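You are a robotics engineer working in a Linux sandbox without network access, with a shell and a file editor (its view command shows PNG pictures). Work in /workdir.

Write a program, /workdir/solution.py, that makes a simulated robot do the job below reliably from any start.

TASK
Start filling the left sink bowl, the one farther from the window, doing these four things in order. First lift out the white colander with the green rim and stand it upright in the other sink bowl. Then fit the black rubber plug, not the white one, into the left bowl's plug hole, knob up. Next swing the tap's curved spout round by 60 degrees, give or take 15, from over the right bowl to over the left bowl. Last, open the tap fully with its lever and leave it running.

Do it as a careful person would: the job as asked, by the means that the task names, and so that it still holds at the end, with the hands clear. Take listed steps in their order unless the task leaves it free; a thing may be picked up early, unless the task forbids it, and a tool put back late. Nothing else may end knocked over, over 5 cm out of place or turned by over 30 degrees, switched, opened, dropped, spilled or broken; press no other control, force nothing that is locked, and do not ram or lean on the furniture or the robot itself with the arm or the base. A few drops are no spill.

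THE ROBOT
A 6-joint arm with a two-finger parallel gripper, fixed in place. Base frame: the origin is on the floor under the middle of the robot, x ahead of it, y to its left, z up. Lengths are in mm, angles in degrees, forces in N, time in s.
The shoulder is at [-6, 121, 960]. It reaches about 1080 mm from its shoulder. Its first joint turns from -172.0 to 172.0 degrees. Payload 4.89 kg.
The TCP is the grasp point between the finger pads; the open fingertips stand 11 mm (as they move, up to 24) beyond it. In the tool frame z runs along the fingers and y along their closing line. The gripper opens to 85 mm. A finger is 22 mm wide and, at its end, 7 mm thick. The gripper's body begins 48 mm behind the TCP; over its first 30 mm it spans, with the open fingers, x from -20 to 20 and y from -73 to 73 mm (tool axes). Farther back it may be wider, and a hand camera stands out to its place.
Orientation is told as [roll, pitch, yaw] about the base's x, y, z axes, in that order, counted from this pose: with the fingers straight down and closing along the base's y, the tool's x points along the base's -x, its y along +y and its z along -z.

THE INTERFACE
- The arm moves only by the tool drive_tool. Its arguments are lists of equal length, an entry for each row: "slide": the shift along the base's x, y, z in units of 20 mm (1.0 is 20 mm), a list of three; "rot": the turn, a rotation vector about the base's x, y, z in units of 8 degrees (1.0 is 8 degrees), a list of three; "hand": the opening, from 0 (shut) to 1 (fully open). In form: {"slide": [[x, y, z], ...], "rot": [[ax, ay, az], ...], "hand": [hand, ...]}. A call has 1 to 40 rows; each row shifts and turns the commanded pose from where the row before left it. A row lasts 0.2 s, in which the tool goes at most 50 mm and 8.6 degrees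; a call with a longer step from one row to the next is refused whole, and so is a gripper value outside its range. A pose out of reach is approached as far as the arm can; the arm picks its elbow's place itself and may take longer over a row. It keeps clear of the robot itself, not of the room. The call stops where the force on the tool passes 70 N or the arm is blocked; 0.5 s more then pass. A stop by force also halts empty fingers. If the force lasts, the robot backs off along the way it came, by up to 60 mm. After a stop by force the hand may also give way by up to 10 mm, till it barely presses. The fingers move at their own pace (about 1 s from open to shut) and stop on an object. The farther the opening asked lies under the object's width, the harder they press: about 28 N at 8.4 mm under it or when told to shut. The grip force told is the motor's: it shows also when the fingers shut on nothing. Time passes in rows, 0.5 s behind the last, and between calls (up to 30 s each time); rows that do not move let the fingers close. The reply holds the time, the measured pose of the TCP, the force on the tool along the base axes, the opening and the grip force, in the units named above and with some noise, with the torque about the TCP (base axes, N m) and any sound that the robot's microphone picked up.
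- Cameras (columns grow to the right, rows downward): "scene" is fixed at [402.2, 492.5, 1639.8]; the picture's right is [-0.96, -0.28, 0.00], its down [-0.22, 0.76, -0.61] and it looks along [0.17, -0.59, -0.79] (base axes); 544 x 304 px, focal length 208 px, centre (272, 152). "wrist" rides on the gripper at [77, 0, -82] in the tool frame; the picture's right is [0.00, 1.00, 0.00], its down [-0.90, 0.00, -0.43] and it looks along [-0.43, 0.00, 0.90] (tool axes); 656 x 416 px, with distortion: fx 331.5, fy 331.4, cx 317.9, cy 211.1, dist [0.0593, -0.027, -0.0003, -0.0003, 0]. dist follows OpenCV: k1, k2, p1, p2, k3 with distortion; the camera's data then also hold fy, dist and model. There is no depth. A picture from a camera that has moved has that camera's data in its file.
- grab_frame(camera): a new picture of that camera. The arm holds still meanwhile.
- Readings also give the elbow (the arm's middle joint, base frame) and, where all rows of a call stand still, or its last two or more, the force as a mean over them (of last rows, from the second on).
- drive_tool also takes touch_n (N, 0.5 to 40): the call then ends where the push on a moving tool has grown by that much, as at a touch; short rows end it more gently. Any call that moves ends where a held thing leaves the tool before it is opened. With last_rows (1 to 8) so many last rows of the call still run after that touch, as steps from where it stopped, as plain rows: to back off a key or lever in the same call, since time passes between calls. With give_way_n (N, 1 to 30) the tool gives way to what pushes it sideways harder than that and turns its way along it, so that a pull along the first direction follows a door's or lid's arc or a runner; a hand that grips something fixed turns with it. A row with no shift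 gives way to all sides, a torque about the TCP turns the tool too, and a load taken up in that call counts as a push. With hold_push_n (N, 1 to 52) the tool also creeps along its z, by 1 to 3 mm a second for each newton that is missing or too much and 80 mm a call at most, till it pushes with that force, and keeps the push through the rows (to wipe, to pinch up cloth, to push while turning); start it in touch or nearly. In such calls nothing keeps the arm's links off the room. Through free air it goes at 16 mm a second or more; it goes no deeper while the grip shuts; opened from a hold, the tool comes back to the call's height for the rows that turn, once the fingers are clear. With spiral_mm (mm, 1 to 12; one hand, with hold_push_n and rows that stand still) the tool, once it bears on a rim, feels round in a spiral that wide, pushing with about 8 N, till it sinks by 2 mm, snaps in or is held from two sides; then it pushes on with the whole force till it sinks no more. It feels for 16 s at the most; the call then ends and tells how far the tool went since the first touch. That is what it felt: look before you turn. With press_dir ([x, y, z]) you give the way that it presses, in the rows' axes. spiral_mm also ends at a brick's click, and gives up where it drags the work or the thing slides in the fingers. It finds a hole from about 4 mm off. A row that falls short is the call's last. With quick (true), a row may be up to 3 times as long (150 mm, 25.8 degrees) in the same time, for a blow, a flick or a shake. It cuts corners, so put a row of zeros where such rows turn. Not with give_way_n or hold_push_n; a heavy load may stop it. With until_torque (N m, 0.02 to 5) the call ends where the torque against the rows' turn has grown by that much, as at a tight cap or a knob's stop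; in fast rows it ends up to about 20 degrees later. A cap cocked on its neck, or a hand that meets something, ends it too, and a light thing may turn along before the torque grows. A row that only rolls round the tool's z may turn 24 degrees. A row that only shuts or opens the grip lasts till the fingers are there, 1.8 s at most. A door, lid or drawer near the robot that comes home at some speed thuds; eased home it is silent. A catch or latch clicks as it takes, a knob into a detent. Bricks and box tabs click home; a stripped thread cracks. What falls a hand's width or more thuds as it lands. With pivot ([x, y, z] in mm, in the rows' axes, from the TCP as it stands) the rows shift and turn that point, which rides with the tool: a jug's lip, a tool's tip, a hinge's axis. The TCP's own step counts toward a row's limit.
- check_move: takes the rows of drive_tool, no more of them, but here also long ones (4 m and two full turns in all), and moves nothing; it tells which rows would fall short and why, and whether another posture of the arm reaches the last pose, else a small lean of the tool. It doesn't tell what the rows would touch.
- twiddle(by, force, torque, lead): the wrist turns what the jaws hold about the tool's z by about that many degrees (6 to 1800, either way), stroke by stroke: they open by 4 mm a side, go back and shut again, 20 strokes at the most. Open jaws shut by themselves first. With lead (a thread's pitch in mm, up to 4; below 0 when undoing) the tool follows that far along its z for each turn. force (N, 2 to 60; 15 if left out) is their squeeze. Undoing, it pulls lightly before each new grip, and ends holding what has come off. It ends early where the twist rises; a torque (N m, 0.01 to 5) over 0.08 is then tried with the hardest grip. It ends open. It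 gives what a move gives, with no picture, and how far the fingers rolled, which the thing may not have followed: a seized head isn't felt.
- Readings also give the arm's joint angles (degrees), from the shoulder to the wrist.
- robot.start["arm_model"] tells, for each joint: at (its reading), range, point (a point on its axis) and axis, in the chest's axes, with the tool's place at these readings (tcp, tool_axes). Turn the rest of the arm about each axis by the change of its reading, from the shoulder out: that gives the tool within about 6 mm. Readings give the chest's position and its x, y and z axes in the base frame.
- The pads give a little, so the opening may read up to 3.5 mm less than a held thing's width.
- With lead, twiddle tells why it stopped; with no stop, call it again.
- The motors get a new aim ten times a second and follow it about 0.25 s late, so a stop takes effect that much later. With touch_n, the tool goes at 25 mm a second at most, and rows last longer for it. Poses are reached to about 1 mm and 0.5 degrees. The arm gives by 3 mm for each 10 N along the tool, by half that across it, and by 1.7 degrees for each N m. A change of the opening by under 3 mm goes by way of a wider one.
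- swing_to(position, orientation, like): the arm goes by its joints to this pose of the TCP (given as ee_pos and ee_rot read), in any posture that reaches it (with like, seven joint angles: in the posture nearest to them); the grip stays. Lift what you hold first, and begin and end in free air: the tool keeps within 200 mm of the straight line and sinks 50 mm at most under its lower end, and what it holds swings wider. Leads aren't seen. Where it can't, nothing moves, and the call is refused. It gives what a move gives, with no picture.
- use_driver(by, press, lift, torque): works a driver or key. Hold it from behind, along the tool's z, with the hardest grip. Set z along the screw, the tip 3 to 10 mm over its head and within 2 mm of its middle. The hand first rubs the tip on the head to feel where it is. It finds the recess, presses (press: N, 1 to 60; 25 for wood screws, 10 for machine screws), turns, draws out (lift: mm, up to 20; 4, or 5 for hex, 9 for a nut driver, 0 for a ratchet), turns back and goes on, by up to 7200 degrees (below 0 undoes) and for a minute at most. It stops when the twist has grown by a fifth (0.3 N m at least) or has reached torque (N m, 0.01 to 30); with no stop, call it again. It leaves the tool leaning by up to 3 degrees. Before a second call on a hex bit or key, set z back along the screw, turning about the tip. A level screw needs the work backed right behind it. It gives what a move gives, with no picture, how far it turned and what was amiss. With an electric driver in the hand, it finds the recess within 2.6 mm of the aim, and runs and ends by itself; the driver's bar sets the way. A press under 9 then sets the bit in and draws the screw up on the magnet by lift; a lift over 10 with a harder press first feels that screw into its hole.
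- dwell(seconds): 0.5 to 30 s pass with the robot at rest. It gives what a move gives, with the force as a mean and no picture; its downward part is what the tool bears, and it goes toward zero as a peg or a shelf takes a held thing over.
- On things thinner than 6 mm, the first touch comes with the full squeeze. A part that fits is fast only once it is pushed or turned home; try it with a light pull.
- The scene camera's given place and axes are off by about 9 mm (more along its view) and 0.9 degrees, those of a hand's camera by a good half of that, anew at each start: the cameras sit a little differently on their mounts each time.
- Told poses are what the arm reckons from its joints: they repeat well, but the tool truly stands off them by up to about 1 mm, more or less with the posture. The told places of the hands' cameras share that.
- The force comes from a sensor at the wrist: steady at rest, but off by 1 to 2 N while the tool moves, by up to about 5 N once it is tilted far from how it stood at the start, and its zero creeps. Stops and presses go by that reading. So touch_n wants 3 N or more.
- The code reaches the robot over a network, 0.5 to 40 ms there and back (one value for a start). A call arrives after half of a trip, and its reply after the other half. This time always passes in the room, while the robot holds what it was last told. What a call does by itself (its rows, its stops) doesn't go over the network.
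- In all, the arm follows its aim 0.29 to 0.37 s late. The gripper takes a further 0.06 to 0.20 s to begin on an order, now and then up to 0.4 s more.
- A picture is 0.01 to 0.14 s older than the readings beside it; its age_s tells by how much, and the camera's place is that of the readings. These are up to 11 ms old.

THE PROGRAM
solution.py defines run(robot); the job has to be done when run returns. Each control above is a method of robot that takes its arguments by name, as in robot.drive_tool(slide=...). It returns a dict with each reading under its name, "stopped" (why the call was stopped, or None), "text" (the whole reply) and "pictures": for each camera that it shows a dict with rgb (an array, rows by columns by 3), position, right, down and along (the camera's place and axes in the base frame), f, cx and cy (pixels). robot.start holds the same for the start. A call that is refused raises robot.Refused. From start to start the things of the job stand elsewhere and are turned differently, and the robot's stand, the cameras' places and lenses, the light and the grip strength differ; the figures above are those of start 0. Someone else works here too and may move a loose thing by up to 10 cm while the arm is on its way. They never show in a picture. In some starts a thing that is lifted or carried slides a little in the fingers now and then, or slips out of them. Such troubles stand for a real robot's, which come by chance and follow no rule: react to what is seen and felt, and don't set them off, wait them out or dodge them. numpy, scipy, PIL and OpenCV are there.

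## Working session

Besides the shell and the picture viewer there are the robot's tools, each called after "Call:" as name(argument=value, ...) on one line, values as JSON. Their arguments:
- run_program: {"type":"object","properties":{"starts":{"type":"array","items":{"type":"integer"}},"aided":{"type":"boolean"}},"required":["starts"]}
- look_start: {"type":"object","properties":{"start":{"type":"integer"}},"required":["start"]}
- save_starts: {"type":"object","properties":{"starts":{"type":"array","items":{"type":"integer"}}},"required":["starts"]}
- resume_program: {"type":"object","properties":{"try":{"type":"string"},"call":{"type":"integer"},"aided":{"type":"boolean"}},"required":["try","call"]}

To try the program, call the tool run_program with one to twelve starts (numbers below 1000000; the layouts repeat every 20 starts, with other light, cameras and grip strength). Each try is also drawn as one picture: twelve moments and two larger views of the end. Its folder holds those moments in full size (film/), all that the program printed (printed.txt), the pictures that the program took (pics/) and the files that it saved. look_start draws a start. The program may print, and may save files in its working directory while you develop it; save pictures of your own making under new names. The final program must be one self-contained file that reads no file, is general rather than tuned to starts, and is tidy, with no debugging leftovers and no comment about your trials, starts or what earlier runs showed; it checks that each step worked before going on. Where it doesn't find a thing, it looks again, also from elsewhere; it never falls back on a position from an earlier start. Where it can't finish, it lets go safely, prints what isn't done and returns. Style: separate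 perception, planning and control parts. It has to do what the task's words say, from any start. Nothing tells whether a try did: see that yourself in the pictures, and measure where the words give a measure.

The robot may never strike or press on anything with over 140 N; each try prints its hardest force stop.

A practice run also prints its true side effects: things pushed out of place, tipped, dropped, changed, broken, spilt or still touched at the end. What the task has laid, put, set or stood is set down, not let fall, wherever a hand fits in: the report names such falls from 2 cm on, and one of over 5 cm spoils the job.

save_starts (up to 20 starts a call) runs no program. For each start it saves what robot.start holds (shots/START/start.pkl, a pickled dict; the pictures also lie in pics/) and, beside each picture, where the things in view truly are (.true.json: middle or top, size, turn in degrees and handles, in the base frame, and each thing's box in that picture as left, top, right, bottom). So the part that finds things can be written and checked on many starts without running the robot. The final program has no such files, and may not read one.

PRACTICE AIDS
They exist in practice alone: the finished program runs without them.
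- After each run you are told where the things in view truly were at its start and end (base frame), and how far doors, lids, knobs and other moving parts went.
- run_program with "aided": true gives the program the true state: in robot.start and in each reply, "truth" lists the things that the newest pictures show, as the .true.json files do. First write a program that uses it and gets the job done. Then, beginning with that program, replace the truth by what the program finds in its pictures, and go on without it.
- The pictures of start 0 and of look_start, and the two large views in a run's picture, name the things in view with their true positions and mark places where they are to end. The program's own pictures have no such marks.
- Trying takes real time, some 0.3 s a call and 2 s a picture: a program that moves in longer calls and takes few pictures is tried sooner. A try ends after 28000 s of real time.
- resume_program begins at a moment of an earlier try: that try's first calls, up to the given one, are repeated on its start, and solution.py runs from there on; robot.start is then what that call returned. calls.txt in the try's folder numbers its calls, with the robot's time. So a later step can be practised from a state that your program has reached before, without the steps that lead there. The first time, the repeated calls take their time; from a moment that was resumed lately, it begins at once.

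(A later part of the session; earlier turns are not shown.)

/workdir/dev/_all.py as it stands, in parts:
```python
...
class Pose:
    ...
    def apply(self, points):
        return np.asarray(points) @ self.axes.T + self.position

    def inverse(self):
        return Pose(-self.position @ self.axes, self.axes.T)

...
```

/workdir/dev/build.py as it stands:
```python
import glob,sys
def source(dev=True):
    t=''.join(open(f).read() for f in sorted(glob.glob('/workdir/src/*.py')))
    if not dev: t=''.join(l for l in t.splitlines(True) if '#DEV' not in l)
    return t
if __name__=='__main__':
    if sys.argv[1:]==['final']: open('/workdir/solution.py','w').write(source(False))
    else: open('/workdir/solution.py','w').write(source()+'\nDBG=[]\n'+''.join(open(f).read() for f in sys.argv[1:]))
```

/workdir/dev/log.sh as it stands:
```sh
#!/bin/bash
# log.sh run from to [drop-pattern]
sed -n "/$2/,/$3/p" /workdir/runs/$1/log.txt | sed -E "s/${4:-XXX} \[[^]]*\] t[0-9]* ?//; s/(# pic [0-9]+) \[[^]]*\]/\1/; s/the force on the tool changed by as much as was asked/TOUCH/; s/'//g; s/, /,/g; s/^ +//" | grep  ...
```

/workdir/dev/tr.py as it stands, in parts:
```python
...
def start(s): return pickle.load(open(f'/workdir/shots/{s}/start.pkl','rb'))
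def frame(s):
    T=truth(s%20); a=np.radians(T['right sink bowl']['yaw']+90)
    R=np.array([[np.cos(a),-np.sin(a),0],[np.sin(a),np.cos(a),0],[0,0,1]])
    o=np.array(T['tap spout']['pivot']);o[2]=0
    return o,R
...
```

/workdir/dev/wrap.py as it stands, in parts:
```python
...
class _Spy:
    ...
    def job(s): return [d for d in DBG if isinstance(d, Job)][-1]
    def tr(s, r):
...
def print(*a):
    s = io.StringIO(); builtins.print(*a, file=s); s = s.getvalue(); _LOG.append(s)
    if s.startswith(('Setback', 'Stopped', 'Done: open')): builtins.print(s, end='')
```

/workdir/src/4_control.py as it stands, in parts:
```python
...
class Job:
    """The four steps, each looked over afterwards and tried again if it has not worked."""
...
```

Call:
run_program(starts=[100,101,102,103,104,105,106,107,108,109], aided=true)

```text
start 100: the program ran to its end; ended at 185 s after 143 calls; force stops 0; side effects: none; picture: runs/015_start100/film.png
truly, at the start (base frame, mm): colander middle [724.0, 350.0, 797.0], turned -90.0 degrees; right sink bowl top [737.0, 54.0, 755.0], turned -90.0 degrees; sink plug middle [365.0, 303.0, 913.0], turned -128.0 degrees; left plug hole top [767.0, 363.0, 749.0], turned -90.0 degrees; tap spout middle [859.0, 158.0, 1091.0], turned to 62.0 degrees (shut 0.0, open 62.0); tap lever middle [898.0, 185.0, 994.0], turned to -0.0 degrees (shut 0.0, open 28.0)
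truly, at the end (base frame, mm): colander middle [724.0, 58.0, 797.0], turned -89.0 degrees; right sink bowl top [737.0, 54.0, 755.0], turned -90.0 degrees; sink plug middle [768.0, 363.0, 763.0], turned -143.0 degrees; left plug hole top [767.0, 363.0, 749.0], turned -90.0 degrees; tap spout middle [848.0, 234.0, 1091.0], turned to 3.5 degrees (shut 0.0, open 62.0); tap lever middle [895.0, 189.0, 1000.0], turned to 28.0 degrees (shut 0.0, open 28.0); sink plug middle [410.0, -36.0, 913.0], turned -90.0 degrees; white plate middle [838.0, -138.0, 999.0], turned -83.0 degrees
truly, parts that move: tap spout turns from 0 (shut) to 62 (open) degrees: 62 at the start, 3.5 to 62 on the way, 3.5 at the end; tap lever turns from 0 (shut) to 28 (open) degrees: -0 at the start, -0 to 28 on the way, 28 at the end
Setback: the plug is no longer where it was
Done: open the tap

start 101: the program ran to its end; ended at 168 s after 125 calls; force stops 0; side effects: none; picture: runs/015_start101/film.png
truly, at the start (base frame, mm): colander middle [264.0, 901.0, 797.0], turned -45.0 degrees; right sink bowl top [482.0, 701.0, 755.0], turned -45.0 degrees; sink plug middle [-17.0, 769.0, 913.0], turned -136.0 degrees; left plug hole top [285.0, 940.0, 749.0], turned -45.0 degrees; tap spout middle [495.0, 861.0, 1091.0], turned to 62.0 degrees (shut 0.0, open 62.0); tap lever middle [504.0, 907.0, 994.0], turned to -0.0 degrees (shut 0.0, open 28.0); sink plug middle [223.0, 435.0, 913.0], turned -45.0 degrees
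truly, at the end (base frame, mm): colander middle [473.0, 692.0, 797.0], turned -45.0 degrees; right sink bowl top [482.0, 701.0, 755.0], turned -45.0 degrees; sink plug middle [284.0, 942.0, 763.0], turned -155.0 degrees; left plug hole top [285.0, 940.0, 749.0], turned -45.0 degrees; tap spout middle [433.0, 907.0, 1091.0], turned to 3.7 degrees (shut 0.0, open 62.0); tap lever middle [499.0, 908.0, 1000.0], turned to 28.0 degrees (shut 0.0, open 28.0); sink plug middle [223.0, 435.0, 913.0], turned -45.0 degrees; white plate middle [689.0, 637.0, 999.0], turned -38.0 degrees
truly, parts that move: tap spout turns from 0 (shut) to 62 (open) degrees: 62 at the start, 3.6 to 62 on the way, 3.7 at the end; tap lever turns from 0 (shut) to 28 (open) degrees: -0 at the start, -0 to 28 on the way, 28 at the end
Done: open the tap

start 102: the program ran to its end; ended at 165 s after 126 calls; force stops 0; side effects: none; picture: runs/015_start102/film.png
truly, at the start (base frame, mm): colander middle [872.0, -166.0, 797.0], turned -37.0 degrees; right sink bowl top [630.0, -412.0, 755.0], turned -135.0 degrees; sink plug middle [593.0, 100.0, 913.0], turned -3.0 degrees; tap spout middle [790.0, -424.0, 1091.0], turned to 62.0 degrees (shut 0.0, open 62.0); tap lever middle [836.0, -433.0, 994.0], turned to -0.0 degrees (shut 0.0, open 28.0)
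truly, at the end (base frame, mm): colander middle [618.0, -399.0, 797.0], turned -39.0 degrees; right sink bowl top [630.0, -412.0, 755.0], turned -135.0 degrees; sink plug middle [871.0, -215.0, 763.0], turned -28.0 degrees; left plug hole top [869.0, -214.0, 749.0], turned -135.0 degrees; tap spout middle [836.0, -363.0, 1091.0], turned to 3.5 degrees (shut 0.0, open 62.0); tap lever middle [837.0, -429.0, 1000.0], turned to 28.0 degrees (shut 0.0, open 28.0); sink plug middle [352.0, -228.0, 913.0], turned -135.0 degrees; white plate middle [566.0, -619.0, 999.0], turned -128.0 degrees
truly, parts that move: tap spout turns from 0 (shut) to 62 (open) degrees: 62 at the start, 3.5 to 62 on the way, 3.5 at the end; tap lever turns from 0 (shut) to 28 (open) degrees: -0 at the start, -0 to 28 on the way, 28 at the end; disinfectant pump slides from 0 (shut) to 9 (open) mm: -0 at the start, -0 to -0 on the way, -0 at the end
Done: open the tap

start 103: the program ran to its end; ended at 165 s after 126 calls; force stops 0; side effects: none; picture: runs/015_start103/film.png
truly, at the start (base frame, mm): colander middle [769.0, -197.0, 797.0], turned 127.0 degrees; right sink bowl top [524.0, -447.0, 755.0], turned -135.0 degrees; sink plug middle [515.0, -20.0, 913.0], turned 94.0 degrees; left plug hole top [763.0, -250.0, 749.0], turned -135.0 degrees; tap spout middle [684.0, -459.0, 1091.0], turned to 62.0 degrees (shut 0.0, open 62.0); tap lever middle [730.0, -469.0, 994.0], turned to -0.0 degrees (shut 0.0, open 28.0); sink plug middle [264.0, -245.0, 913.0], turned -135.0 degrees
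truly, at the end (base frame, mm): colander middle [520.0, -436.0, 797.0], turned 122.0 degrees; right sink bowl top [524.0, -447.0, 755.0], turned -135.0 degrees; sink plug middle [765.0, -250.0, 762.0], turned 80.0 degrees; left plug hole top [763.0, -250.0, 749.0], turned -135.0 degrees; tap spout middle [730.0, -398.0, 1091.0], turned to 3.6 degrees (shut 0.0, open 62.0); tap lever middle [731.0, -464.0, 1000.0], turned to 28.0 degrees (shut 0.0, open 28.0); sink plug middle [264.0, -245.0, 913.0], turned -135.0 degrees; white plate middle [460.0, -654.0, 999.0], turned -128.0 degrees
truly, parts that move: tap spout turns from 0 (shut) to 62 (open) degrees: 62 at the start, 3.6 to 62 on the way, 3.6 at the end; tap lever turns from 0 (shut) to 28 (open) degrees: -0 at the start, -0 to 28 on the way, 28 at the end; disinfectant pump slides from 0 (shut) to 9 (open) mm: -0 at the start, -0 to -0 on the way, -0 at the end
Done: open the tap

start 104: the program ran to its end; ended at 165 s after 124 calls; force stops 0; side effects: none; picture: runs/015_start104/film.png
truly, at the start (base frame, mm): colander middle [806.0, -308.0, 797.0], turned 18.0 degrees; right sink bowl top [559.0, -553.0, 755.0], turned -135.0 degrees; sink plug middle [579.0, -66.0, 913.0], turned 71.0 degrees; tap spout middle [719.0, -566.0, 1091.0], turned to 62.0 degrees (shut 0.0, open 62.0); tap lever middle [765.0, -575.0, 994.0], turned to -0.0 degrees (shut 0.0, open 28.0); sink plug middle [426.0, -225.0, 913.0], turned -135.0 degrees
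truly, at the end (base frame, mm): colander middle [548.0, -542.0, 797.0], turned 14.0 degrees; right sink bowl top [559.0, -553.0, 755.0], turned -135.0 degrees; sink plug middle [800.0, -357.0, 762.0], turned 56.0 degrees; left plug hole top [799.0, -356.0, 749.0], turned -135.0 degrees; tap spout middle [766.0, -504.0, 1091.0], turned to 3.1 degrees (shut 0.0, open 62.0); tap lever middle [767.0, -570.0, 1000.0], turned to 28.0 degrees (shut 0.0, open 28.0); white plate middle [495.0, -760.0, 999.0], turned -128.0 degrees
truly, parts that move: tap spout turns from 0 (shut) to 62 (open) degrees: 62 at the start, 3.1 to 62 on the way, 3.1 at the end; tap lever turns from 0 (shut) to 28 (open) degrees: -0 at the start, -0 to 28 on the way, 28 at the end; disinfectant pump slides from 0 (shut) to 9 (open) mm: -0 at the start, -0 to -0 on the way, -0 at the end
Done: open the tap

start 105: the program ran to its end; ended at 168 s after 126 calls; force stops 0; side effects: none; picture: runs/015_start105/film.png
truly, at the start (base frame, mm): colander middle [781.0, 486.0, 797.0], turned -59.0 degrees; right sink bowl top [787.0, 154.0, 755.0], turned -90.0 degrees; sink plug middle [458.0, 575.0, 913.0], turned -158.0 degrees; left plug hole top [817.0, 463.0, 749.0], turned -90.0 degrees; tap spout middle [909.0, 259.0, 1091.0], turned to 62.0 degrees (shut 0.0, open 62.0); tap lever middle [948.0, 285.0, 994.0], turned to -0.0 degrees (shut 0.0, open 28.0); sink plug middle [460.0, 227.0, 913.0], turned -90.0 degrees
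truly, at the end (base frame, mm): colander middle [775.0, 158.0, 797.0], turned -55.0 degrees; right sink bowl top [787.0, 154.0, 755.0], turned -90.0 degrees; sink plug middle [817.0, 464.0, 763.0], turned 177.0 degrees; left plug hole top [817.0, 463.0, 749.0], turned -90.0 degrees; tap spout middle [898.0, 335.0, 1091.0], turned to 2.9 degrees (shut 0.0, open 62.0); tap lever middle [945.0, 289.0, 1000.0], turned to 28.0 degrees (shut 0.0, open 28.0); sink plug middle [460.0, 227.0, 913.0], turned -90.0 degrees; white plate middle [888.0, -37.0, 999.0], turned -83.0 degrees
truly, parts that move: tap spout turns from 0 (shut) to 62 (open) degrees: 62 at the start, 2.9 to 62 on the way, 2.9 at the end; tap lever turns from 0 (shut) to 28 (open) degrees: -0 at the start, -0 to 28 on the way, 28 at the end
Done: open the tap

start 106: the program ran to its end; ended at 174 s after 126 calls; force stops 0; side effects: none; picture: runs/015_start106/film.png
truly, at the start (base frame, mm): colander middle [860.0, 425.0, 797.0], turned -92.0 degrees; right sink bowl top [787.0, 104.0, 755.0], turned -90.0 degrees; sink plug middle [487.0, 562.0, 913.0], turned -116.0 degrees; left plug hole top [817.0, 413.0, 749.0], turned -90.0 degrees; tap spout middle [909.0, 208.0, 1091.0], turned to 62.0 degrees (shut 0.0, open 62.0); tap lever middle [948.0, 235.0, 994.0], turned to -0.0 degrees (shut 0.0, open 28.0)
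truly, at the end (base frame, mm): colander middle [775.0, 105.0, 797.0], turned -90.0 degrees; right sink bowl top [787.0, 104.0, 755.0], turned -90.0 degrees; sink plug middle [818.0, 413.0, 763.0], turned -141.0 degrees; left plug hole top [817.0, 413.0, 749.0], turned -90.0 degrees; tap spout middle [898.0, 284.0, 1091.0], turned to 3.7 degrees (shut 0.0, open 62.0); tap lever middle [945.0, 239.0, 1000.0], turned to 28.0 degrees (shut 0.0, open 28.0); sink plug middle [460.0, 248.0, 913.0], turned -90.0 degrees; white plate middle [888.0, -88.0, 999.0], turned -83.0 degrees
truly, parts that move: tap spout turns from 0 (shut) to 62 (open) degrees: 62 at the start, 3.7 to 62.1 on the way, 3.7 at the end; tap lever turns from 0 (shut) to 28 (open) degrees: -0 at the start, -0 to 28 on the way, 28 at the end; disinfectant pump slides from 0 (shut) to 9 (open) mm: -0 at the start, -0 to -0 on the way, -0 at the end
Done: open the tap

start 107: the program ran to its end; ended at 163 s after 126 calls; force stops 0; side effects: none; picture: runs/015_start107/film.png
truly, at the start (base frame, mm): colander middle [724.0, -229.0, 797.0], turned -135.0 degrees; right sink bowl top [524.0, -447.0, 755.0], turned -135.0 degrees; sink plug middle [408.0, -42.0, 913.0], turned 139.0 degrees; left plug hole top [763.0, -250.0, 749.0], turned -135.0 degrees; tap spout middle [684.0, -459.0, 1091.0], turned to 62.0 degrees (shut 0.0, open 62.0); tap lever middle [730.0, -469.0, 994.0], turned to -0.0 degrees (shut 0.0, open 28.0); sink plug middle [207.0, -303.0, 913.0], turned -135.0 degrees
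truly, at the end (base frame, mm): colander middle [517.0, -434.0, 797.0], turned -133.0 degrees; right sink bowl top [524.0, -447.0, 755.0], turned -135.0 degrees; sink plug middle [765.0, -251.0, 763.0], turned 129.0 degrees; left plug hole top [763.0, -250.0, 749.0], turned -135.0 degrees; tap spout middle [731.0, -398.0, 1091.0], turned to 2.7 degrees (shut 0.0, open 62.0); tap lever middle [731.0, -464.0, 1000.0], turned to 28.0 degrees (shut 0.0, open 28.0); sink plug middle [207.0, -303.0, 913.0], turned -135.0 degrees; white plate middle [460.0, -654.0, 999.0], turned -128.0 degrees
truly, parts that move: tap spout turns from 0 (shut) to 62 (open) degrees: 62 at the start, 2.7 to 62 on the way, 2.7 at the end; tap lever turns from 0 (shut) to 28 (open) degrees: -0 at the start, -0 to 28 on the way, 28 at the end; disinfectant pump slides from 0 (shut) to 9 (open) mm: -0 at the start, -0 to -0 on the way, -0 at the end
Done: open the tap

start 108: the program ran to its end; ended at 167 s after 125 calls; force stops 0; side effects: none; picture: runs/015_start108/film.png
truly, at the start (base frame, mm): colander middle [439.0, -896.0, 797.0], turned -11.0 degrees; right sink bowl top [154.0, -837.0, 755.0], turned 180.0 degrees; sink plug middle [697.0, -577.0, 913.0], turned 108.0 degrees; left plug hole top [463.0, -867.0, 749.0], turned 180.0 degrees; tap spout middle [259.0, -959.0, 1091.0], turned to 62.0 degrees (shut 0.0, open 62.0); tap lever middle [285.0, -998.0, 994.0], turned to -0.0 degrees (shut 0.0, open 28.0)
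truly, at the end (base frame, mm): colander middle [154.0, -825.0, 797.0], turned -2.0 degrees; right sink bowl top [154.0, -837.0, 755.0], turned 180.0 degrees; sink plug middle [464.0, -868.0, 763.0], turned 87.0 degrees; left plug hole top [463.0, -867.0, 749.0], turned 180.0 degrees; tap spout middle [334.0, -948.0, 1091.0], turned to 3.8 degrees (shut 0.0, open 62.0); tap lever middle [289.0, -995.0, 1000.0], turned to 28.0 degrees (shut 0.0, open 28.0); white plate middle [-37.0, -938.0, 999.0], turned -173.0 degrees
truly, parts that move: tap spout turns from 0 (shut) to 62 (open) degrees: 62 at the start, 3.8 to 62 on the way, 3.8 at the end; tap lever turns from 0 (shut) to 28 (open) degrees: -0 at the start, -0 to 28 on the way, 28 at the end
Done: open the tap

start 109: the program ran to its end; ended at 165 s after 127 calls; force stops 0; side effects: none; picture: runs/015_start109/film.png
truly, at the start (base frame, mm): colander middle [733.0, 490.0, 797.0], turned -56.0 degrees; right sink bowl top [687.0, 154.0, 755.0], turned -90.0 degrees; sink plug middle [296.0, 457.0, 913.0], turned 157.0 degrees; left plug hole top [717.0, 463.0, 749.0], turned -90.0 degrees; tap spout middle [809.0, 258.0, 1091.0], turned to 62.0 degrees (shut 0.0, open 62.0); tap lever middle [848.0, 285.0, 994.0], turned to -0.0 degrees (shut 0.0, open 28.0); sink plug middle [360.0, 119.0, 913.0], turned -90.0 degrees
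truly, at the end (base frame, mm): colander middle [675.0, 156.0, 797.0], turned -55.0 degrees; right sink bowl top [687.0, 154.0, 755.0], turned -90.0 degrees; sink plug middle [716.0, 463.0, 762.0], turned 135.0 degrees; left plug hole top [717.0, 463.0, 749.0], turned -90.0 degrees; tap spout middle [798.0, 334.0, 1091.0], turned to 3.8 degrees (shut 0.0, open 62.0); tap lever middle [845.0, 289.0, 1000.0], turned to 28.0 degrees (shut 0.0, open 28.0); sink plug middle [360.0, 119.0, 913.0], turned -90.0 degrees; white plate middle [788.0, -38.0, 999.0], turned -83.0 degrees
truly, parts that move: tap spout turns from 0 (shut) to 62 (open) degrees: 62 at the start, 3.7 to 62 on the way, 3.8 at the end; tap lever turns from 0 (shut) to 28 (open) degrees: -0 at the start, -0 to 28 on the way, 28 at the end
Done: open the tap
```

```bash
cd /workdir; dev/log.sh 015_start100 "Done: stand" "Done: fit" nder | head -48 | cut -c1-170; echo; for k in 'sink fit' '  drain' '  water' 'lever felt' 'knob off' 'seat at' 'stand at'; do echo "== $k"; grep -h "$k" runs/015_*/log.txt | sed "s/$k//" | tr -s ' ' | tr '\n' ';'; echo; done; echo; grep -h '  angle' runs/015_*/log.txt | awk '{print $2,$3,$5}' | tr '\n' ';'; echo; grep -h '^mount' runs/015_*/log.txt | sed -E 's/mount \[[^]]*\] //' | awk 'NR%2==0' | tr '\n' ';'; grep -h '^  knob' runs/015_*/log.txt | awk '{print $NF}' | tr '\n' ' '
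```

```text
Done: stand the colander in the right bowl
> t68 n16  [-136.9,165.4,899.3] F [0.1,0.1,0.1] w 40.0 el 54.9 plug [-555,96,913] t0 
# pic 17 plug [-555,96,913] t0
drain [-154.1  155.   749. ] 0.94
> t72 n15  [-499.7,200.3,1110.0] F [0.4,0.5,0.1] w 40.0 el 87.6 plug [-555,96,913] t0 
# pic 18 plug [-555,96,913] t0
spot plug [-555.4   97.3  903. ] 0.99
spot plug [-154.   158.9  758. ] 0.32
> t75 n9  [-545.3,107.4,1072.3] F [0.1,0.6,0.1] w 40.0 el 108.1 plug [-555,96,913] t0 
# pic 19 plug [-555,96,913] t0
spot plug [-555.9   96.8  903. ] 0.99
spot plug [-210.1 -118.9  758. ] 0.34
> t77 n9  [-526.1,97.3,1012.4] F [-0.3,0.4,0.2] w 40.0 el 114.2 plug [-555,96,913] t0 
# pic 20 plug [-555,96,913] t0
> t80 n12  [-546.3,124.4,1012.3] F [0.1,0.3,0.0] w 40.0 el 113.9 plug [-555,96,913] t0 
# pic 21 plug [-555,96,913] t0
spot plug [-555.6   96.9  903. ] 0.99
spot plug [-303.8  105.   758. ] 0.23
plug [-556.2   95.4  905. ] 0.8 1.0 [120,120]
> t83 n7  [-558.0,94.2,1005.6] F [0.1,0.5,-0.3] w 42.0 el 125.6 plug [-555,96,913] t0 
# pic 22 plug [-555,96,913] t0
plug [-557.    94.8  905.3] 0.3 1.0 [120]
> t85 n5  [-559.0,92.7,960.3] F [-0.3,0.6,-0.4] w 42.0 el 130.7 plug [-555,17,913] t0 
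> t86 n2  [-558.7,93.4,960.6] F [-0.2,0.2,-0.3] w 42.0 el 130.6 plug [-555,13,913] t0 
# pic 23 plug [-555,13,913] t0
plug [-560.4   94.5  901.6] 0.1 0.5 [46]
knob [-546.8   82.5  924. ] 0.1
Setback: the plug is no longer where it was
> t89 n10 {touch_n: 20.0} [-564.5,88.2,1010.5] F [0.2,0.4,-1.2] w 42.0 el 126.1 plug [-555,13,913] t0 
> t90 n5  [-545.4,106.5,1075.2] F [0.1,0.0,-0.6] w 42.0 el 107.9 plug [-555,13,913] t0 
# pic 24 plug [-555,13,913] t0
spot plug [-554.4   19.4  903. ] 0.95
spot plug [-217.3 -120.6  758. ] 0.33
> t93 n10  [-524.9,15.7,1013.0] F [0.0,0.3,-0.1] w 42.0 el 120.5 plug [-555,13,913] t0 
# pic 25 plug [-555,13,913] t0
> t96 n12  [-539.7,46.3,1013.2] F [0.2,0.2,-0.1] w 42.0 el 119.7 plug [-555,13,913] t0 
# pic 26 plug [-555,13,913] t0
spot plug [-556.1   14.4  903. ] 0.99
spot plug [-136.7  -96.3  758. ] 0.25
plug [-556.7   13.1  904.9] 0.3 1.0 [120,120]
> t99 n7  [-558.6,12.7,1006.4] F [0.2,0.5,-0.5] w 42.0 el 131.5 plug [-555,13,913] t0 
# pic 27 plug [-555,13,913] t0
plug [-557.5   12.6  905.1] 0.3 1.0 [120]
> t101 n5  [-559.3,12.6,961.8] F [0.1,0.4,-0.5] w 42.0 el 136.8 plug [-555,13,913] t0 
> t102 n2  [-559.4,11.3,960.7] F [0.1,0.3,-0.5] w 42.0 el 136.9 plug [-555,13,913] t0 
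# pic 28 plug [-555,13,913] t0
plug [-557.8   12.4  904.6] 0.4 1.0 [87]
> t104 n9 {touch_n: 6.0} [-559.2,11.0,935.5] F [-0.3,0.4,0.2] w 42.0 el 139.7 plug [-555,13,913] t0 

== sink fit
 0.55 [-19.5 0.6 -0. ]; 0.55 [-5.7 9.9 0. ]; 0.54 [-15.9 -17. 0. ]; 0.56 [ 7.1 -0.1 0. ]; 0.54 [-7.6 1.5 0. ]; 0.53 [-4.7 6.1 0. ]; 0.55 [0. 4.4 0. ]; 0.56 [-10.4 13.9 0. ]; 0.57 [-6.8 5. 0. ]; 0.54 [ -2.3 -13.3 0. ];
==   drain
 [-154.1 155. 749. ] 0.94; [-154.7 156.8 749. ] 0.84; [-154.1 157.9 749. ] 0.92; [-154.4 156.3 749. ] 0.88; [-153.9 156. 749. ] 0.92; [-156.4 156.4 749. ] 0.91; [-155.8 157.3 749. ] 0.87; [-154.2 156.2 749. ] 0.91; [-153.3 157.9 749. ] 0.91; [-153.9 157.4 749. ] 0.93;
==   water
 58 1.15; 60 1.18; 45 1.15; 47 1.13; 44 1.15; 46 1.11; 45 1.16; 46 1.3; 49 1.3; 47 1.18;
== lever felt
 29.0 True; 31.0 True; 31.0 True; 30.0 True; 30.0 True; 30.0 True; 31.0 True; 31.0 True; 30.0 True; 28.0 True;
== knob off
 [-0. -0.5 2.8]; [ 1. 1. -0.4]; [0.9 0.8 2.1]; [0.6 0.9 0.9]; [1.3 0. 1. ]; [-0.2 1. 1.5]; [1. 0.1 0.4]; [1.2 0.2 1. ]; [2. 0.3 1.2]; [-2.4 -0.3 2.4];
== seat at
 [-0.2 -0.5 0.6]; [-0. -0.4 0.5]; [-0.8 0.2 1.1]; [-0.4 -0.2 0.7]; [-0.2 -0.1 -0.1]; [ 0.2 -0.1 0.5]; [-0.9 0.1 -0.1]; [-0.9 -0.1 0.1]; [-0.4 0.3 0.1]; [-0.4 -0.1 0.1];
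== stand at
 [-0.5 -0. -2.5]; [ 0.2 -1.9 -2.7]; [-0.7 0.4 -2. ]; [1.2 1.5 0.2]; [-1.3 -0.6 -3. ]; [ 0.9 1. -2.1]; [ 0.9 -0.2 -1.5]; [-1.4 0.8 -1.7]; [ 2.8 -1.1 -1. ]; [-0.7 0.2 -1.5];

218.1 0.45 -0.02;218.3 0.45 -0.0;159.1 0.4 0.03;28.3 0.31 0.04;218.1 0.64 0.1;218.0 0.67 0.09;158.7 0.49 -0.02;26.5 0.3 0.01;217.1 0.51 0.0;217.0 0.53 0.02;158.2 0.47 0.02;29.9 0.18 0.05;218.2 0.62 0.13;218.1 0.6 0.13;158.7 0.52 0.03;27.3 0.17 0.02;217.2 0.46 -0.03;216.8 0.47 -0.02;158.1 0.44 0.03;28.2 0.25 0.03;217.5 0.5 -0.02;217.5 0.49 -0.01;157.7 0.45 0.01;26.0 0.2 0.01;217.4 0.61 0.09;217.6 0.59 0.07;158.4 0.54 0.04;27.3 0.15 0.01;216.9 0.46 -0.02;217.0 0.47 -0.03;157.7 0.47 0.03;27.8 0.13 0.01;217.4 0.61 0.06;217.4 0.59 0.05;158.7 0.53 -0.01;27.5 0.29 0.03;217.7 0.53 0.06;217.4 0.53 0.06;159.0 0.53 0.05;26.6 0.17 0.02;
353 [62, 67, 29, 128, 31, 42] 0.06;370 [53, 60, 37, 105, 51, 65] 0.04;346 [47, 55, 26, 123, 44, 55] 0.1;370 [61, 60, 25, 138, 41, 46] 0.05;287 [33, 41, 26, 98, 41, 54] 0.09;418 [60, 68, 46, 110, 61, 73] 0.05;438 [73, 81, 46, 110, 59, 71] 0.05;474 [86, 86, 46, 150, 54, 56] 0.05;481 [78, 87, 45, 138, 60, 73] 0.06;378 [60, 63, 30, 132, 42, 51] 0.06;0.1 0.89 0.73 0.8 0.77 0.88 0.81 0.85 0.59 0.87 0.62 0.86 0.86 0.88 0.79 0.85 0.6 0.59 0.65 0.84 0.76 
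```

```bash
cd /workdir; dev/log.sh 015_start101 "Done: find" "Done: fit" XXX | grep -E '^>' | grep -E 'HELD' | cut -c1-70; cat > dev/x_drop.py <<'EOF'

import random
_orig = _Spy.drive_tool
def _dt(s, **k):
    a = s.job().arm
    if not hasattr(s, 'plan'):
        key = int(abs(s.start['pictures']['scene']['position'][0]) * 10)
        s.plan = PLAN(random.Random(key)); s.rows = 0
        builtins.print('plan', s.plan)
    who = [f.name for f in traceback.extract_stack()]
    if s.plan and s.plan[0] in who and 'move' in who and a.opening == 0 and a.width > 1.2:
        n = len(k['hand'])
        if s.rows + n >= s.plan[1]:
            m = max(1, s.plan[1] - s.rows); s.plan = None
            r = _orig(s, **{key: v[:m] for key, v in k.items()})
            builtins.print('drop at', a.frame.inverse().apply(r['ee_pos']).round(), s.tr(r))
            z = [[0, 0, 0]] * 5
            _orig(s, slide=z, rot=z, hand=[(a.width + 14) / 85] * 5)
            r = dict(_orig(s, slide=z, rot=z, hand=[0] * 5)); r['stopped'] = 'TEST DROP'
            builtins.print('landed', s.tr(r))
            return r
        s.rows += n
    return _orig(s, **k)
_Spy.drive_tool = _dt
EOF
cat > dev/x_plan.py <<'EOF'
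def PLAN(r): return ('try_plug', r.randint(6, 26))
Job.swing_spout = Job.open_tap = lambda s: None
EOF
python3 dev/build.py dev/wrap.py dev/x_drop.py dev/x_plan.py
```

```text
> t36 n3  [-272.7,127.6,834.1] F [-0.3,-0.6,0.2] w 5.3 el 62.8 nder [-
> t38 n4  [-272.6,125.6,854.8] F [0.0,0.4,-0.8] w 5.3 el 62.4 nder [-1
> t40 n10  [-272.3,123.8,1018.4] F [-0.5,-1.0,-0.1] w 5.3 el 49.8 nder
> t44 n14  [-272.6,-167.5,1019.0] F [-0.3,0.3,-0.2] w 5.3 el 80.2 nder
> t46 n6  [-272.2,-168.7,948.1] F [0.1,-0.1,-0.2] w 5.3 el 86.4 nder [
> t48 n7  [-272.0,-168.6,863.3] F [-0.1,0.5,-0.6] w 5.3 el 91.0 nder [
> t50 n4  [-271.7,-167.1,850.4] F [-0.3,0.4,-0.6] w 5.3 el 91.9 nder [
> t53 n19 {touch_n: 3.5} [-272.4,-167.3,833.5] F [-0.4,0.2,0.6] w 5.3 
> t90 n3  [-493.7,244.9,936.5] F [-0.4,0.8,0.7] w 20.8 el 78.7 nder [-
> t92 n6  [-494.2,244.7,978.3] F [-0.2,0.4,-0.4] w 20.8 el 75.7 nder [
> t96 n14  [-190.2,135.0,977.8] F [-0.8,1.0,-0.4] w 20.8 el 26.3 nder 
> t98 n10  [-159.8,154.3,810.8] F [0.0,0.3,-0.7] w 20.8 el 22.8 nder [
> t100 n2  [-159.5,154.2,799.8] F [-0.2,0.4,-0.6] w 20.8 el 23.3 nder 
> t101 n2  [-158.7,154.9,799.5] F [0.0,0.7,-0.2] w 20.8 el 21.1 nder [
> t104 n16 {touch_n: 10.0} [-158.4,154.2,786.0] F [-0.8,-0.4,0.6] w 20
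```

Call:
run_program(starts=[0,1,2,3,4,5], aided=true)

```text
start 0: the program crashed; ended at 0 s after 0 calls; force stops 0; side effects: none; picture: runs/016_start0/film.png
truly, at the start (base frame, mm): colander middle [724.0, 350.0, 797.0], turned -90.0 degrees; right sink bowl top [737.0, 54.0, 755.0], turned -90.0 degrees; sink plug middle [365.0, 303.0, 913.0], turned -128.0 degrees; left plug hole top [767.0, 363.0, 749.0], turned -90.0 degrees; tap spout middle [859.0, 158.0, 1091.0], turned to 62.0 degrees (shut 0.0, open 62.0); tap lever middle [898.0, 185.0, 994.0], turned to -0.0 degrees (shut 0.0, open 28.0)
truly, at the end (base frame, mm): colander middle [724.0, 350.0, 797.0], turned -90.0 degrees; right sink bowl top [737.0, 54.0, 755.0], turned -90.0 degrees; sink plug middle [365.0, 303.0, 913.0], turned -128.0 degrees; left plug hole top [767.0, 363.0, 749.0], turned -90.0 degrees; tap spout middle [859.0, 158.0, 1091.0], turned to 62.0 degrees (shut 0.0, open 62.0); tap lever middle [898.0, 185.0, 994.0], turned to -0.0 degrees (shut 0.0, open 28.0)
truly, parts that move: tap spout turns from 0 (shut) to 62 (open) degrees: 62 at the start, 62 to 62 on the way, 62 at the end; tap lever turns from 0 (shut) to 28 (open) degrees: -0 at the start, -0 to -0 on the way, -0 at the end
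Traceback (most recent call last):
  File "solution.py", line 1387, in run
    try: _run(spy)
         ~~~~^^^^^
  File "solution.py", line 1346, in run
    step()
    ~~~~^^
  File "solution.py", line 1051, in survey
    arm.move(arm.pose.shifted(arm.pose.step_to(COUNTER_LOOKS[0])[0] * (0.6, 0.6, 0)))
    ~~~~~~~~^^^^^^^^^^^^^^^^^^^^^^^^^^^^^^^^^^^^^^^^^^^^^^^^^^^^^^^^^^^^^^^^^^^^^^^^^
  File "solution.py", line 970, in move
    if self.follow(self.path(goals, stride) + [goals[-1]]):
       ~~~~~~~~~~~^^^^^^^^^^^^^^^^^^^^^^^^^^^^^^^^^^^^^^^^
  File "solution.py", line 954, in follow
    self.reading = self.robot.drive_tool(**self.rows(part), **options)
                   ~~~~~~~~~~~~~~~~~~~~~^^^^^^^^^^^^^^^^^^^^^^^^^^^^^^
  File "solution.py", line 1407, in _dt
    if s.plan and s.plan[0] in who and 'move' in who and a.opening == 0 and a.width > 1.2:
                  ~~~~~~^^^
TypeError: 'function' object is not subscriptable

start 1: the program crashed; ended at 0 s after 0 calls; force stops 0; side effects: none; picture: runs/016_start1/film.png
truly, at the start (base frame, mm): colander middle [264.0, 901.0, 797.0], turned -45.0 degrees; right sink bowl top [482.0, 701.0, 755.0], turned -45.0 degrees; sink plug middle [-17.0, 769.0, 913.0], turned -136.0 degrees; left plug hole top [285.0, 940.0, 749.0], turned -45.0 degrees; tap spout middle [495.0, 861.0, 1091.0], turned to 62.0 degrees (shut 0.0, open 62.0); tap lever middle [504.0, 907.0, 994.0], turned to -0.0 degrees (shut 0.0, open 28.0)
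truly, at the end (base frame, mm): colander middle [264.0, 901.0, 797.0], turned -45.0 degrees; right sink bowl top [482.0, 701.0, 755.0], turned -45.0 degrees; sink plug middle [-17.0, 769.0, 913.0], turned -136.0 degrees; left plug hole top [285.0, 940.0, 749.0], turned -45.0 degrees; tap spout middle [495.0, 861.0, 1091.0], turned to 62.0 degrees (shut 0.0, open 62.0); tap lever middle [504.0, 907.0, 994.0], turned to -0.0 degrees (shut 0.0, open 28.0)
truly, parts that move: tap spout turns from 0 (shut) to 62 (open) degrees: 62 at the start, 62 to 62 on the way, 62 at the end; tap lever turns from 0 (shut) to 28 (open) degrees: -0 at the start, -0 to -0 on the way, -0 at the end
Traceback (most recent call last):
  File "solution.py", line 1387, in run
    try: _run(spy)
         ~~~~^^^^^
  File "solution.py", line 1346, in run
    step()
    ~~~~^^
  File "solution.py", line 1051, in survey
    arm.move(arm.pose.shifted(arm.pose.step_to(COUNTER_LOOKS[0])[0] * (0.6, 0.6, 0)))
    ~~~~~~~~^^^^^^^^^^^^^^^^^^^^^^^^^^^^^^^^^^^^^^^^^^^^^^^^^^^^^^^^^^^^^^^^^^^^^^^^^
  File "solution.py", line 970, in move
    if self.follow(self.path(goals, stride) + [goals[-1]]):
       ~~~~~~~~~~~^^^^^^^^^^^^^^^^^^^^^^^^^^^^^^^^^^^^^^^^
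  File "solution.py", line 954, in follow
    self.reading = self.robot.drive_tool(**self.rows(part), **options)
                   ~~~~~~~~~~~~~~~~~~~~~^^^^^^^^^^^^^^^^^^^^^^^^^^^^^^
  File "solution.py", line 1407, in _dt
    if s.plan and s.plan[0] in who and 'move' in who and a.opening == 0 and a.width > 1.2:
                  ~~~~~~^^^
TypeError: 'function' object is not subscriptable

start 2: the program crashed; ended at 0 s after 0 calls; force stops 0; side effects: none; picture: runs/016_start2/film.png
truly, at the start (base frame, mm): colander middle [872.0, -166.0, 797.0], turned -37.0 degrees; right sink bowl top [630.0, -412.0, 755.0], turned -135.0 degrees; sink plug middle [593.0, 100.0, 913.0], turned -3.0 degrees; left plug hole top [869.0, -214.0, 749.0], turned -135.0 degrees; tap spout middle [790.0, -424.0, 1091.0], turned to 62.0 degrees (shut 0.0, open 62.0); tap lever middle [836.0, -433.0, 994.0], turned to -0.0 degrees (shut 0.0, open 28.0)
truly, at the end (base frame, mm): colander middle [872.0, -166.0, 797.0], turned -37.0 degrees; right sink bowl top [630.0, -412.0, 755.0], turned -135.0 degrees; sink plug middle [593.0, 100.0, 913.0], turned -3.0 degrees; left plug hole top [869.0, -214.0, 749.0], turned -135.0 degrees; tap spout middle [790.0, -424.0, 1091.0], turned to 62.0 degrees (shut 0.0, open 62.0); tap lever middle [836.0, -433.0, 994.0], turned to -0.0 degrees (shut 0.0, open 28.0)
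truly, parts that move: tap spout turns from 0 (shut) to 62 (open) degrees: 62 at the start, 62 to 62 on the way, 62 at the end; tap lever turns from 0 (shut) to 28 (open) degrees: -0 at the start, -0 to -0 on the way, -0 at the end
Traceback (most recent call last):
  File "solution.py", line 1387, in run
    try: _run(spy)
         ~~~~^^^^^
  File "solution.py", line 1346, in run
    step()
    ~~~~^^
  File "solution.py", line 1051, in survey
    arm.move(arm.pose.shifted(arm.pose.step_to(COUNTER_LOOKS[0])[0] * (0.6, 0.6, 0)))
    ~~~~~~~~^^^^^^^^^^^^^^^^^^^^^^^^^^^^^^^^^^^^^^^^^^^^^^^^^^^^^^^^^^^^^^^^^^^^^^^^^
  File "solution.py", line 970, in move
    if self.follow(self.path(goals, stride) + [goals[-1]]):
       ~~~~~~~~~~~^^^^^^^^^^^^^^^^^^^^^^^^^^^^^^^^^^^^^^^^
  File "solution.py", line 954, in follow
    self.reading = self.robot.drive_tool(**self.rows(part), **options)
                   ~~~~~~~~~~~~~~~~~~~~~^^^^^^^^^^^^^^^^^^^^^^^^^^^^^^
  File "solution.py", line 1407, in _dt
    if s.plan and s.plan[0] in who and 'move' in who and a.opening == 0 and a.width > 1.2:
                  ~~~~~~^^^
TypeError: 'function' object is not subscriptable

start 3: the program crashed; ended at 0 s after 0 calls; force stops 0; side effects: none; picture: runs/016_start3/film.png
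truly, at the start (base frame, mm): colander middle [769.0, -197.0, 797.0], turned 127.0 degrees; right sink bowl top [524.0, -447.0, 755.0], turned -135.0 degrees; sink plug middle [515.0, -20.0, 913.0], turned 94.0 degrees; left plug hole top [763.0, -250.0, 749.0], turned -135.0 degrees; tap spout middle [684.0, -459.0, 1091.0], turned to 62.0 degrees (shut 0.0, open 62.0); tap lever middle [730.0, -469.0, 994.0], turned to -0.0 degrees (shut 0.0, open 28.0); sink plug middle [264.0, -245.0, 913.0], turned -135.0 degrees; white plate middle [460.0, -654.0, 999.0], turned -128.0 degrees; white plate middle [381.0, -733.0, 999.0], turned -130.0 degrees; dish rack middle [343.0, -685.0, 936.0], turned -135.0 degrees
truly, at the end (base frame, mm): colander middle [769.0, -197.0, 797.0], turned 127.0 degrees; right sink bowl top [524.0, -447.0, 755.0], turned -135.0 degrees; sink plug middle [515.0, -20.0, 913.0], turned 94.0 degrees; left plug hole top [763.0, -250.0, 749.0], turned -135.0 degrees; tap spout middle [684.0, -459.0, 1091.0], turned to 62.0 degrees (shut 0.0, open 62.0); tap lever middle [730.0, -469.0, 994.0], turned to -0.0 degrees (shut 0.0, open 28.0); sink plug middle [264.0, -245.0, 913.0], turned -135.0 degrees; white plate middle [460.0, -654.0, 999.0], turned -128.0 degrees; white plate middle [381.0, -733.0, 999.0], turned -130.0 degrees; dish rack middle [343.0, -685.0, 936.0], turned -135.0 degrees
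truly, parts that move: tap spout turns from 0 (shut) to 62 (open) degrees: 62 at the start, 62 to 62 on the way, 62 at the end; tap lever turns from 0 (shut) to 28 (open) degrees: -0 at the start, -0 to -0 on the way, -0 at the end
Traceback (most recent call last):
  File "solution.py", line 1387, in run
    try: _run(spy)
         ~~~~^^^^^
  File "solution.py", line 1346, in run
    step()
    ~~~~^^
  File "solution.py", line 1051, in survey
    arm.move(arm.pose.shifted(arm.pose.step_to(COUNTER_LOOKS[0])[0] * (0.6, 0.6, 0)))
    ~~~~~~~~^^^^^^^^^^^^^^^^^^^^^^^^^^^^^^^^^^^^^^^^^^^^^^^^^^^^^^^^^^^^^^^^^^^^^^^^^
  File "solution.py", line 970, in move
    if self.follow(self.path(goals, stride) + [goals[-1]]):
       ~~~~~~~~~~~^^^^^^^^^^^^^^^^^^^^^^^^^^^^^^^^^^^^^^^^
  File "solution.py", line 954, in follow
    self.reading = self.robot.drive_tool(**self.rows(part), **options)
                   ~~~~~~~~~~~~~~~~~~~~~^^^^^^^^^^^^^^^^^^^^^^^^^^^^^^
  File "solution.py", line 1407, in _dt
    if s.plan and s.plan[0] in who and 'move' in who and a.opening == 0 and a.width > 1.2:
                  ~~~~~~^^^
TypeError: 'function' object is not subscriptable

start 4: the program crashed; ended at 0 s after 0 calls; force stops 0; side effects: none; picture: runs/016_start4/film.png
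truly, at the start (base frame, mm): colander middle [806.0, -308.0, 797.0], turned 18.0 degrees; right sink bowl top [559.0, -553.0, 755.0], turned -135.0 degrees; sink plug middle [579.0, -66.0, 913.0], turned 71.0 degrees; left plug hole top [799.0, -356.0, 749.0], turned -135.0 degrees; tap spout middle [719.0, -566.0, 1091.0], turned to 62.0 degrees (shut 0.0, open 62.0); tap lever middle [765.0, -575.0, 994.0], turned to -0.0 degrees (shut 0.0, open 28.0); sink plug middle [426.0, -225.0, 913.0], turned -135.0 degrees
truly, at the end (base frame, mm): colander middle [806.0, -308.0, 797.0], turned 18.0 degrees; right sink bowl top [559.0, -553.0, 755.0], turned -135.0 degrees; sink plug middle [579.0, -66.0, 913.0], turned 71.0 degrees; left plug hole top [799.0, -356.0, 749.0], turned -135.0 degrees; tap spout middle [719.0, -566.0, 1091.0], turned to 62.0 degrees (shut 0.0, open 62.0); tap lever middle [765.0, -575.0, 994.0], turned to -0.0 degrees (shut 0.0, open 28.0); sink plug middle [426.0, -225.0, 913.0], turned -135.0 degrees
truly, parts that move: tap spout turns from 0 (shut) to 62 (open) degrees: 62 at the start, 62 to 62 on the way, 62 at the end; tap lever turns from 0 (shut) to 28 (open) degrees: -0 at the start, -0 to -0 on the way, -0 at the end
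Traceback (most recent call last):
  File "solution.py", line 1387, in run
    try: _run(spy)
         ~~~~^^^^^
  File "solution.py", line 1346, in run
    step()
    ~~~~^^
  File "solution.py", line 1051, in survey
    arm.move(arm.pose.shifted(arm.pose.step_to(COUNTER_LOOKS[0])[0] * (0.6, 0.6, 0)))
    ~~~~~~~~^^^^^^^^^^^^^^^^^^^^^^^^^^^^^^^^^^^^^^^^^^^^^^^^^^^^^^^^^^^^^^^^^^^^^^^^^
  File "solution.py", line 970, in move
    if self.follow(self.path(goals, stride) + [goals[-1]]):
       ~~~~~~~~~~~^^^^^^^^^^^^^^^^^^^^^^^^^^^^^^^^^^^^^^^^
  File "solution.py", line 954, in follow
    self.reading = self.robot.drive_tool(**self.rows(part), **options)
                   ~~~~~~~~~~~~~~~~~~~~~^^^^^^^^^^^^^^^^^^^^^^^^^^^^^^
  File "solution.py", line 1407, in _dt
    if s.plan and s.plan[0] in who and 'move' in who and a.opening == 0 and a.width > 1.2:
                  ~~~~~~^^^
TypeError: 'function' object is not subscriptable

start 5: the program crashed; ended at 0 s after 0 calls; force stops 0; side effects: none; picture: runs/016_start5/film.png
truly, at the start (base frame, mm): colander middle [781.0, 486.0, 797.0], turned -59.0 degrees; right sink bowl top [787.0, 154.0, 755.0], turned -90.0 degrees; sink plug middle [458.0, 575.0, 913.0], turned -158.0 degrees; left plug hole top [817.0, 463.0, 749.0], turned -90.0 degrees; tap spout middle [909.0, 258.0, 1091.0], turned to 62.0 degrees (shut 0.0, open 62.0); tap lever middle [948.0, 285.0, 994.0], turned to -0.0 degrees (shut 0.0, open 28.0); sink plug middle [460.0, 227.0, 913.0], turned -90.0 degrees
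truly, at the end (base frame, mm): colander middle [781.0, 486.0, 797.0], turned -59.0 degrees; right sink bowl top [787.0, 154.0, 755.0], turned -90.0 degrees; sink plug middle [458.0, 575.0, 913.0], turned -158.0 degrees; left plug hole top [817.0, 463.0, 749.0], turned -90.0 degrees; tap spout middle [909.0, 258.0, 1091.0], turned to 62.0 degrees (shut 0.0, open 62.0); tap lever middle [948.0, 285.0, 994.0], turned to -0.0 degrees (shut 0.0, open 28.0); sink plug middle [460.0, 227.0, 913.0], turned -90.0 degrees
truly, parts that move: tap spout turns from 0 (shut) to 62 (open) degrees: 62 at the start, 62 to 62 on the way, 62 at the end; tap lever turns from 0 (shut) to 28 (open) degrees: -0 at the start, -0 to -0 on the way, -0 at the end
Traceback (most recent call last):
  File "solution.py", line 1387, in run
    try: _run(spy)
         ~~~~^^^^^
  File "solution.py", line 1346, in run
    step()
    ~~~~^^
  File "solution.py", line 1051, in survey
    arm.move(arm.pose.shifted(arm.pose.step_to(COUNTER_LOOKS[0])[0] * (0.6, 0.6, 0)))
    ~~~~~~~~^^^^^^^^^^^^^^^^^^^^^^^^^^^^^^^^^^^^^^^^^^^^^^^^^^^^^^^^^^^^^^^^^^^^^^^^^
  File "solution.py", line 970, in move
    if self.follow(self.path(goals, stride) + [goals[-1]]):
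       ~~~~~~~~~~~^^^^^^^^^^^^^^^^^^^^^^^^^^^^^^^^^^^^^^^^
  File "solution.py", line 954, in follow
    self.reading = self.robot.drive_tool(**self.rows(part), **options)
                   ~~~~~~~~~~~~~~~~~~~~~^^^^^^^^^^^^^^^^^^^^^^^^^^^^^^
  File "solution.py", line 1407, in _dt
    if s.plan and s.plan[0] in who and 'move' in who and a.opening == 0 and a.width > 1.2:
                  ~~~~~~^^^
TypeError: 'function' object is not subscriptable
```

```bash
cd /workdir; sed -i "s/if not hasattr(s, 'plan'):/if 'plan' not in s.__dict__:/" dev/x_drop.py; python3 dev/build.py dev/wrap.py dev/x_drop.py dev/x_plan.py
```

```text
(no output)
```

Call:
run_program(starts=[0,1], aided=true)

```text
start 0: the program ran to its end; ended at 310 s after 254 calls; force stops 0; side effects: plug left was dropped, not set down; picture: runs/017_start0/film.png
truly, at the start (base frame, mm): colander middle [724.0, 350.0, 797.0], turned -90.0 degrees; right sink bowl top [737.0, 54.0, 755.0], turned -90.0 degrees; sink plug middle [365.0, 303.0, 913.0], turned -128.0 degrees; left plug hole top [767.0, 363.0, 749.0], turned -90.0 degrees; tap spout middle [859.0, 158.0, 1091.0], turned to 62.0 degrees (shut 0.0, open 62.0); tap lever middle [898.0, 185.0, 994.0], turned to -0.0 degrees (shut 0.0, open 28.0)
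truly, at the end (base frame, mm): colander middle [727.0, 57.0, 797.0], turned -95.0 degrees; sink plug middle [656.0, 322.0, 772.0], turned -124.0 degrees; left plug hole top [767.0, 363.0, 749.0], turned -90.0 degrees; tap spout middle [859.0, 158.0, 1091.0], turned to 62.0 degrees (shut 0.0, open 62.0); tap lever middle [898.0, 185.0, 994.0], turned to -0.0 degrees (shut 0.0, open 28.0); rubber glove middle [707.0, 585.0, 924.0]; small sponge middle [1026.0, 330.0, 964.0]; mesh scourer middle [1027.0, 280.0, 964.0]; knitted scrubber middle [1027.0, 304.0, 995.0]; scouring pad middle [1017.0, 240.0, 995.0]; knitted scrubber middle [1025.0, 213.0, 964.0]; plastic jug middle [980.0, 582.0, 976.0], turned -156.0 degrees; knitted scrubber middle [1018.0, 192.0, 1006.0]
truly, parts that move: tap spout turns from 0 (shut) to 62 (open) degrees: 62 at the start, 62 to 62 on the way, 62 at the end; tap lever turns from 0 (shut) to 28 (open) degrees: -0 at the start, -0 to -0 on the way, -0 at the end; store cupboard drawer slides from 0 (shut) to 595 (open) mm: 0 at the start, 0 to 0 on the way, 0 at the end
plan ('try_plug', 17)
drop at [-296.  134.  979.] nder [-196, -149, 797] t0 plug [-294, 136, 956] t0 HELD[1, 0, 23]
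landed nder [-196, -149, 797] t0 plug [-266, 116, 772] t139
Setback: a move ended early: TEST DROP
Setback: the fingers did not close on the knob
Setback: the fingers did not close on the knob
Setback: the fingers did not close on the knob
Stopped: the black plug is not to be seen. Not done: fit the black plug; swing the spout over the left bowl; open the tap.

start 1: the program ran to its end; ended at 137 s after 123 calls; force stops 0; side effects: plug left was dropped, not set down; picture: runs/017_start1/film.png
truly, at the start (base frame, mm): colander middle [264.0, 901.0, 797.0], turned -45.0 degrees; right sink bowl top [482.0, 701.0, 755.0], turned -45.0 degrees; sink plug middle [-17.0, 769.0, 913.0], turned -136.0 degrees; left plug hole top [285.0, 940.0, 749.0], turned -45.0 degrees; tap spout middle [495.0, 861.0, 1091.0], turned to 62.0 degrees (shut 0.0, open 62.0); tap lever middle [504.0, 907.0, 994.0], turned to -0.0 degrees (shut 0.0, open 28.0)
truly, at the end (base frame, mm): colander middle [473.0, 692.0, 797.0], turned -45.0 degrees; right sink bowl top [482.0, 701.0, 755.0], turned -45.0 degrees; sink plug middle [286.0, 942.0, 763.0], turned -153.0 degrees; left plug hole top [285.0, 940.0, 749.0], turned -45.0 degrees; tap spout middle [495.0, 861.0, 1091.0], turned to 62.0 degrees (shut 0.0, open 62.0); tap lever middle [504.0, 907.0, 994.0], turned to -0.0 degrees (shut 0.0, open 28.0); rubber glove middle [86.0, 1055.0, 924.0]; rubber glove middle [44.0, 1120.0, 914.0]; plastic jug middle [281.0, 1246.0, 976.0], turned -111.0 degrees; hand disinfectant bottle middle [195.0, 1338.0, 981.0], turned -49.0 degrees
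truly, parts that move: tap spout turns from 0 (shut) to 62 (open) degrees: 62 at the start, 62 to 62 on the way, 62 at the end; tap lever turns from 0 (shut) to 28 (open) degrees: -0 at the start, -0 to -0 on the way, -0 at the end
plan ('try_plug', 19)
drop at [-188.  135.  978.] nder [-197, -150, 797] t0 plug [-182, 139, 955] t0 HELD[-1, 0, 24]
landed nder [-197, -150, 797] t0 plug [-182, 139, 768] t0
Setback: a move ended early: TEST DROP
Done: open the tap
```

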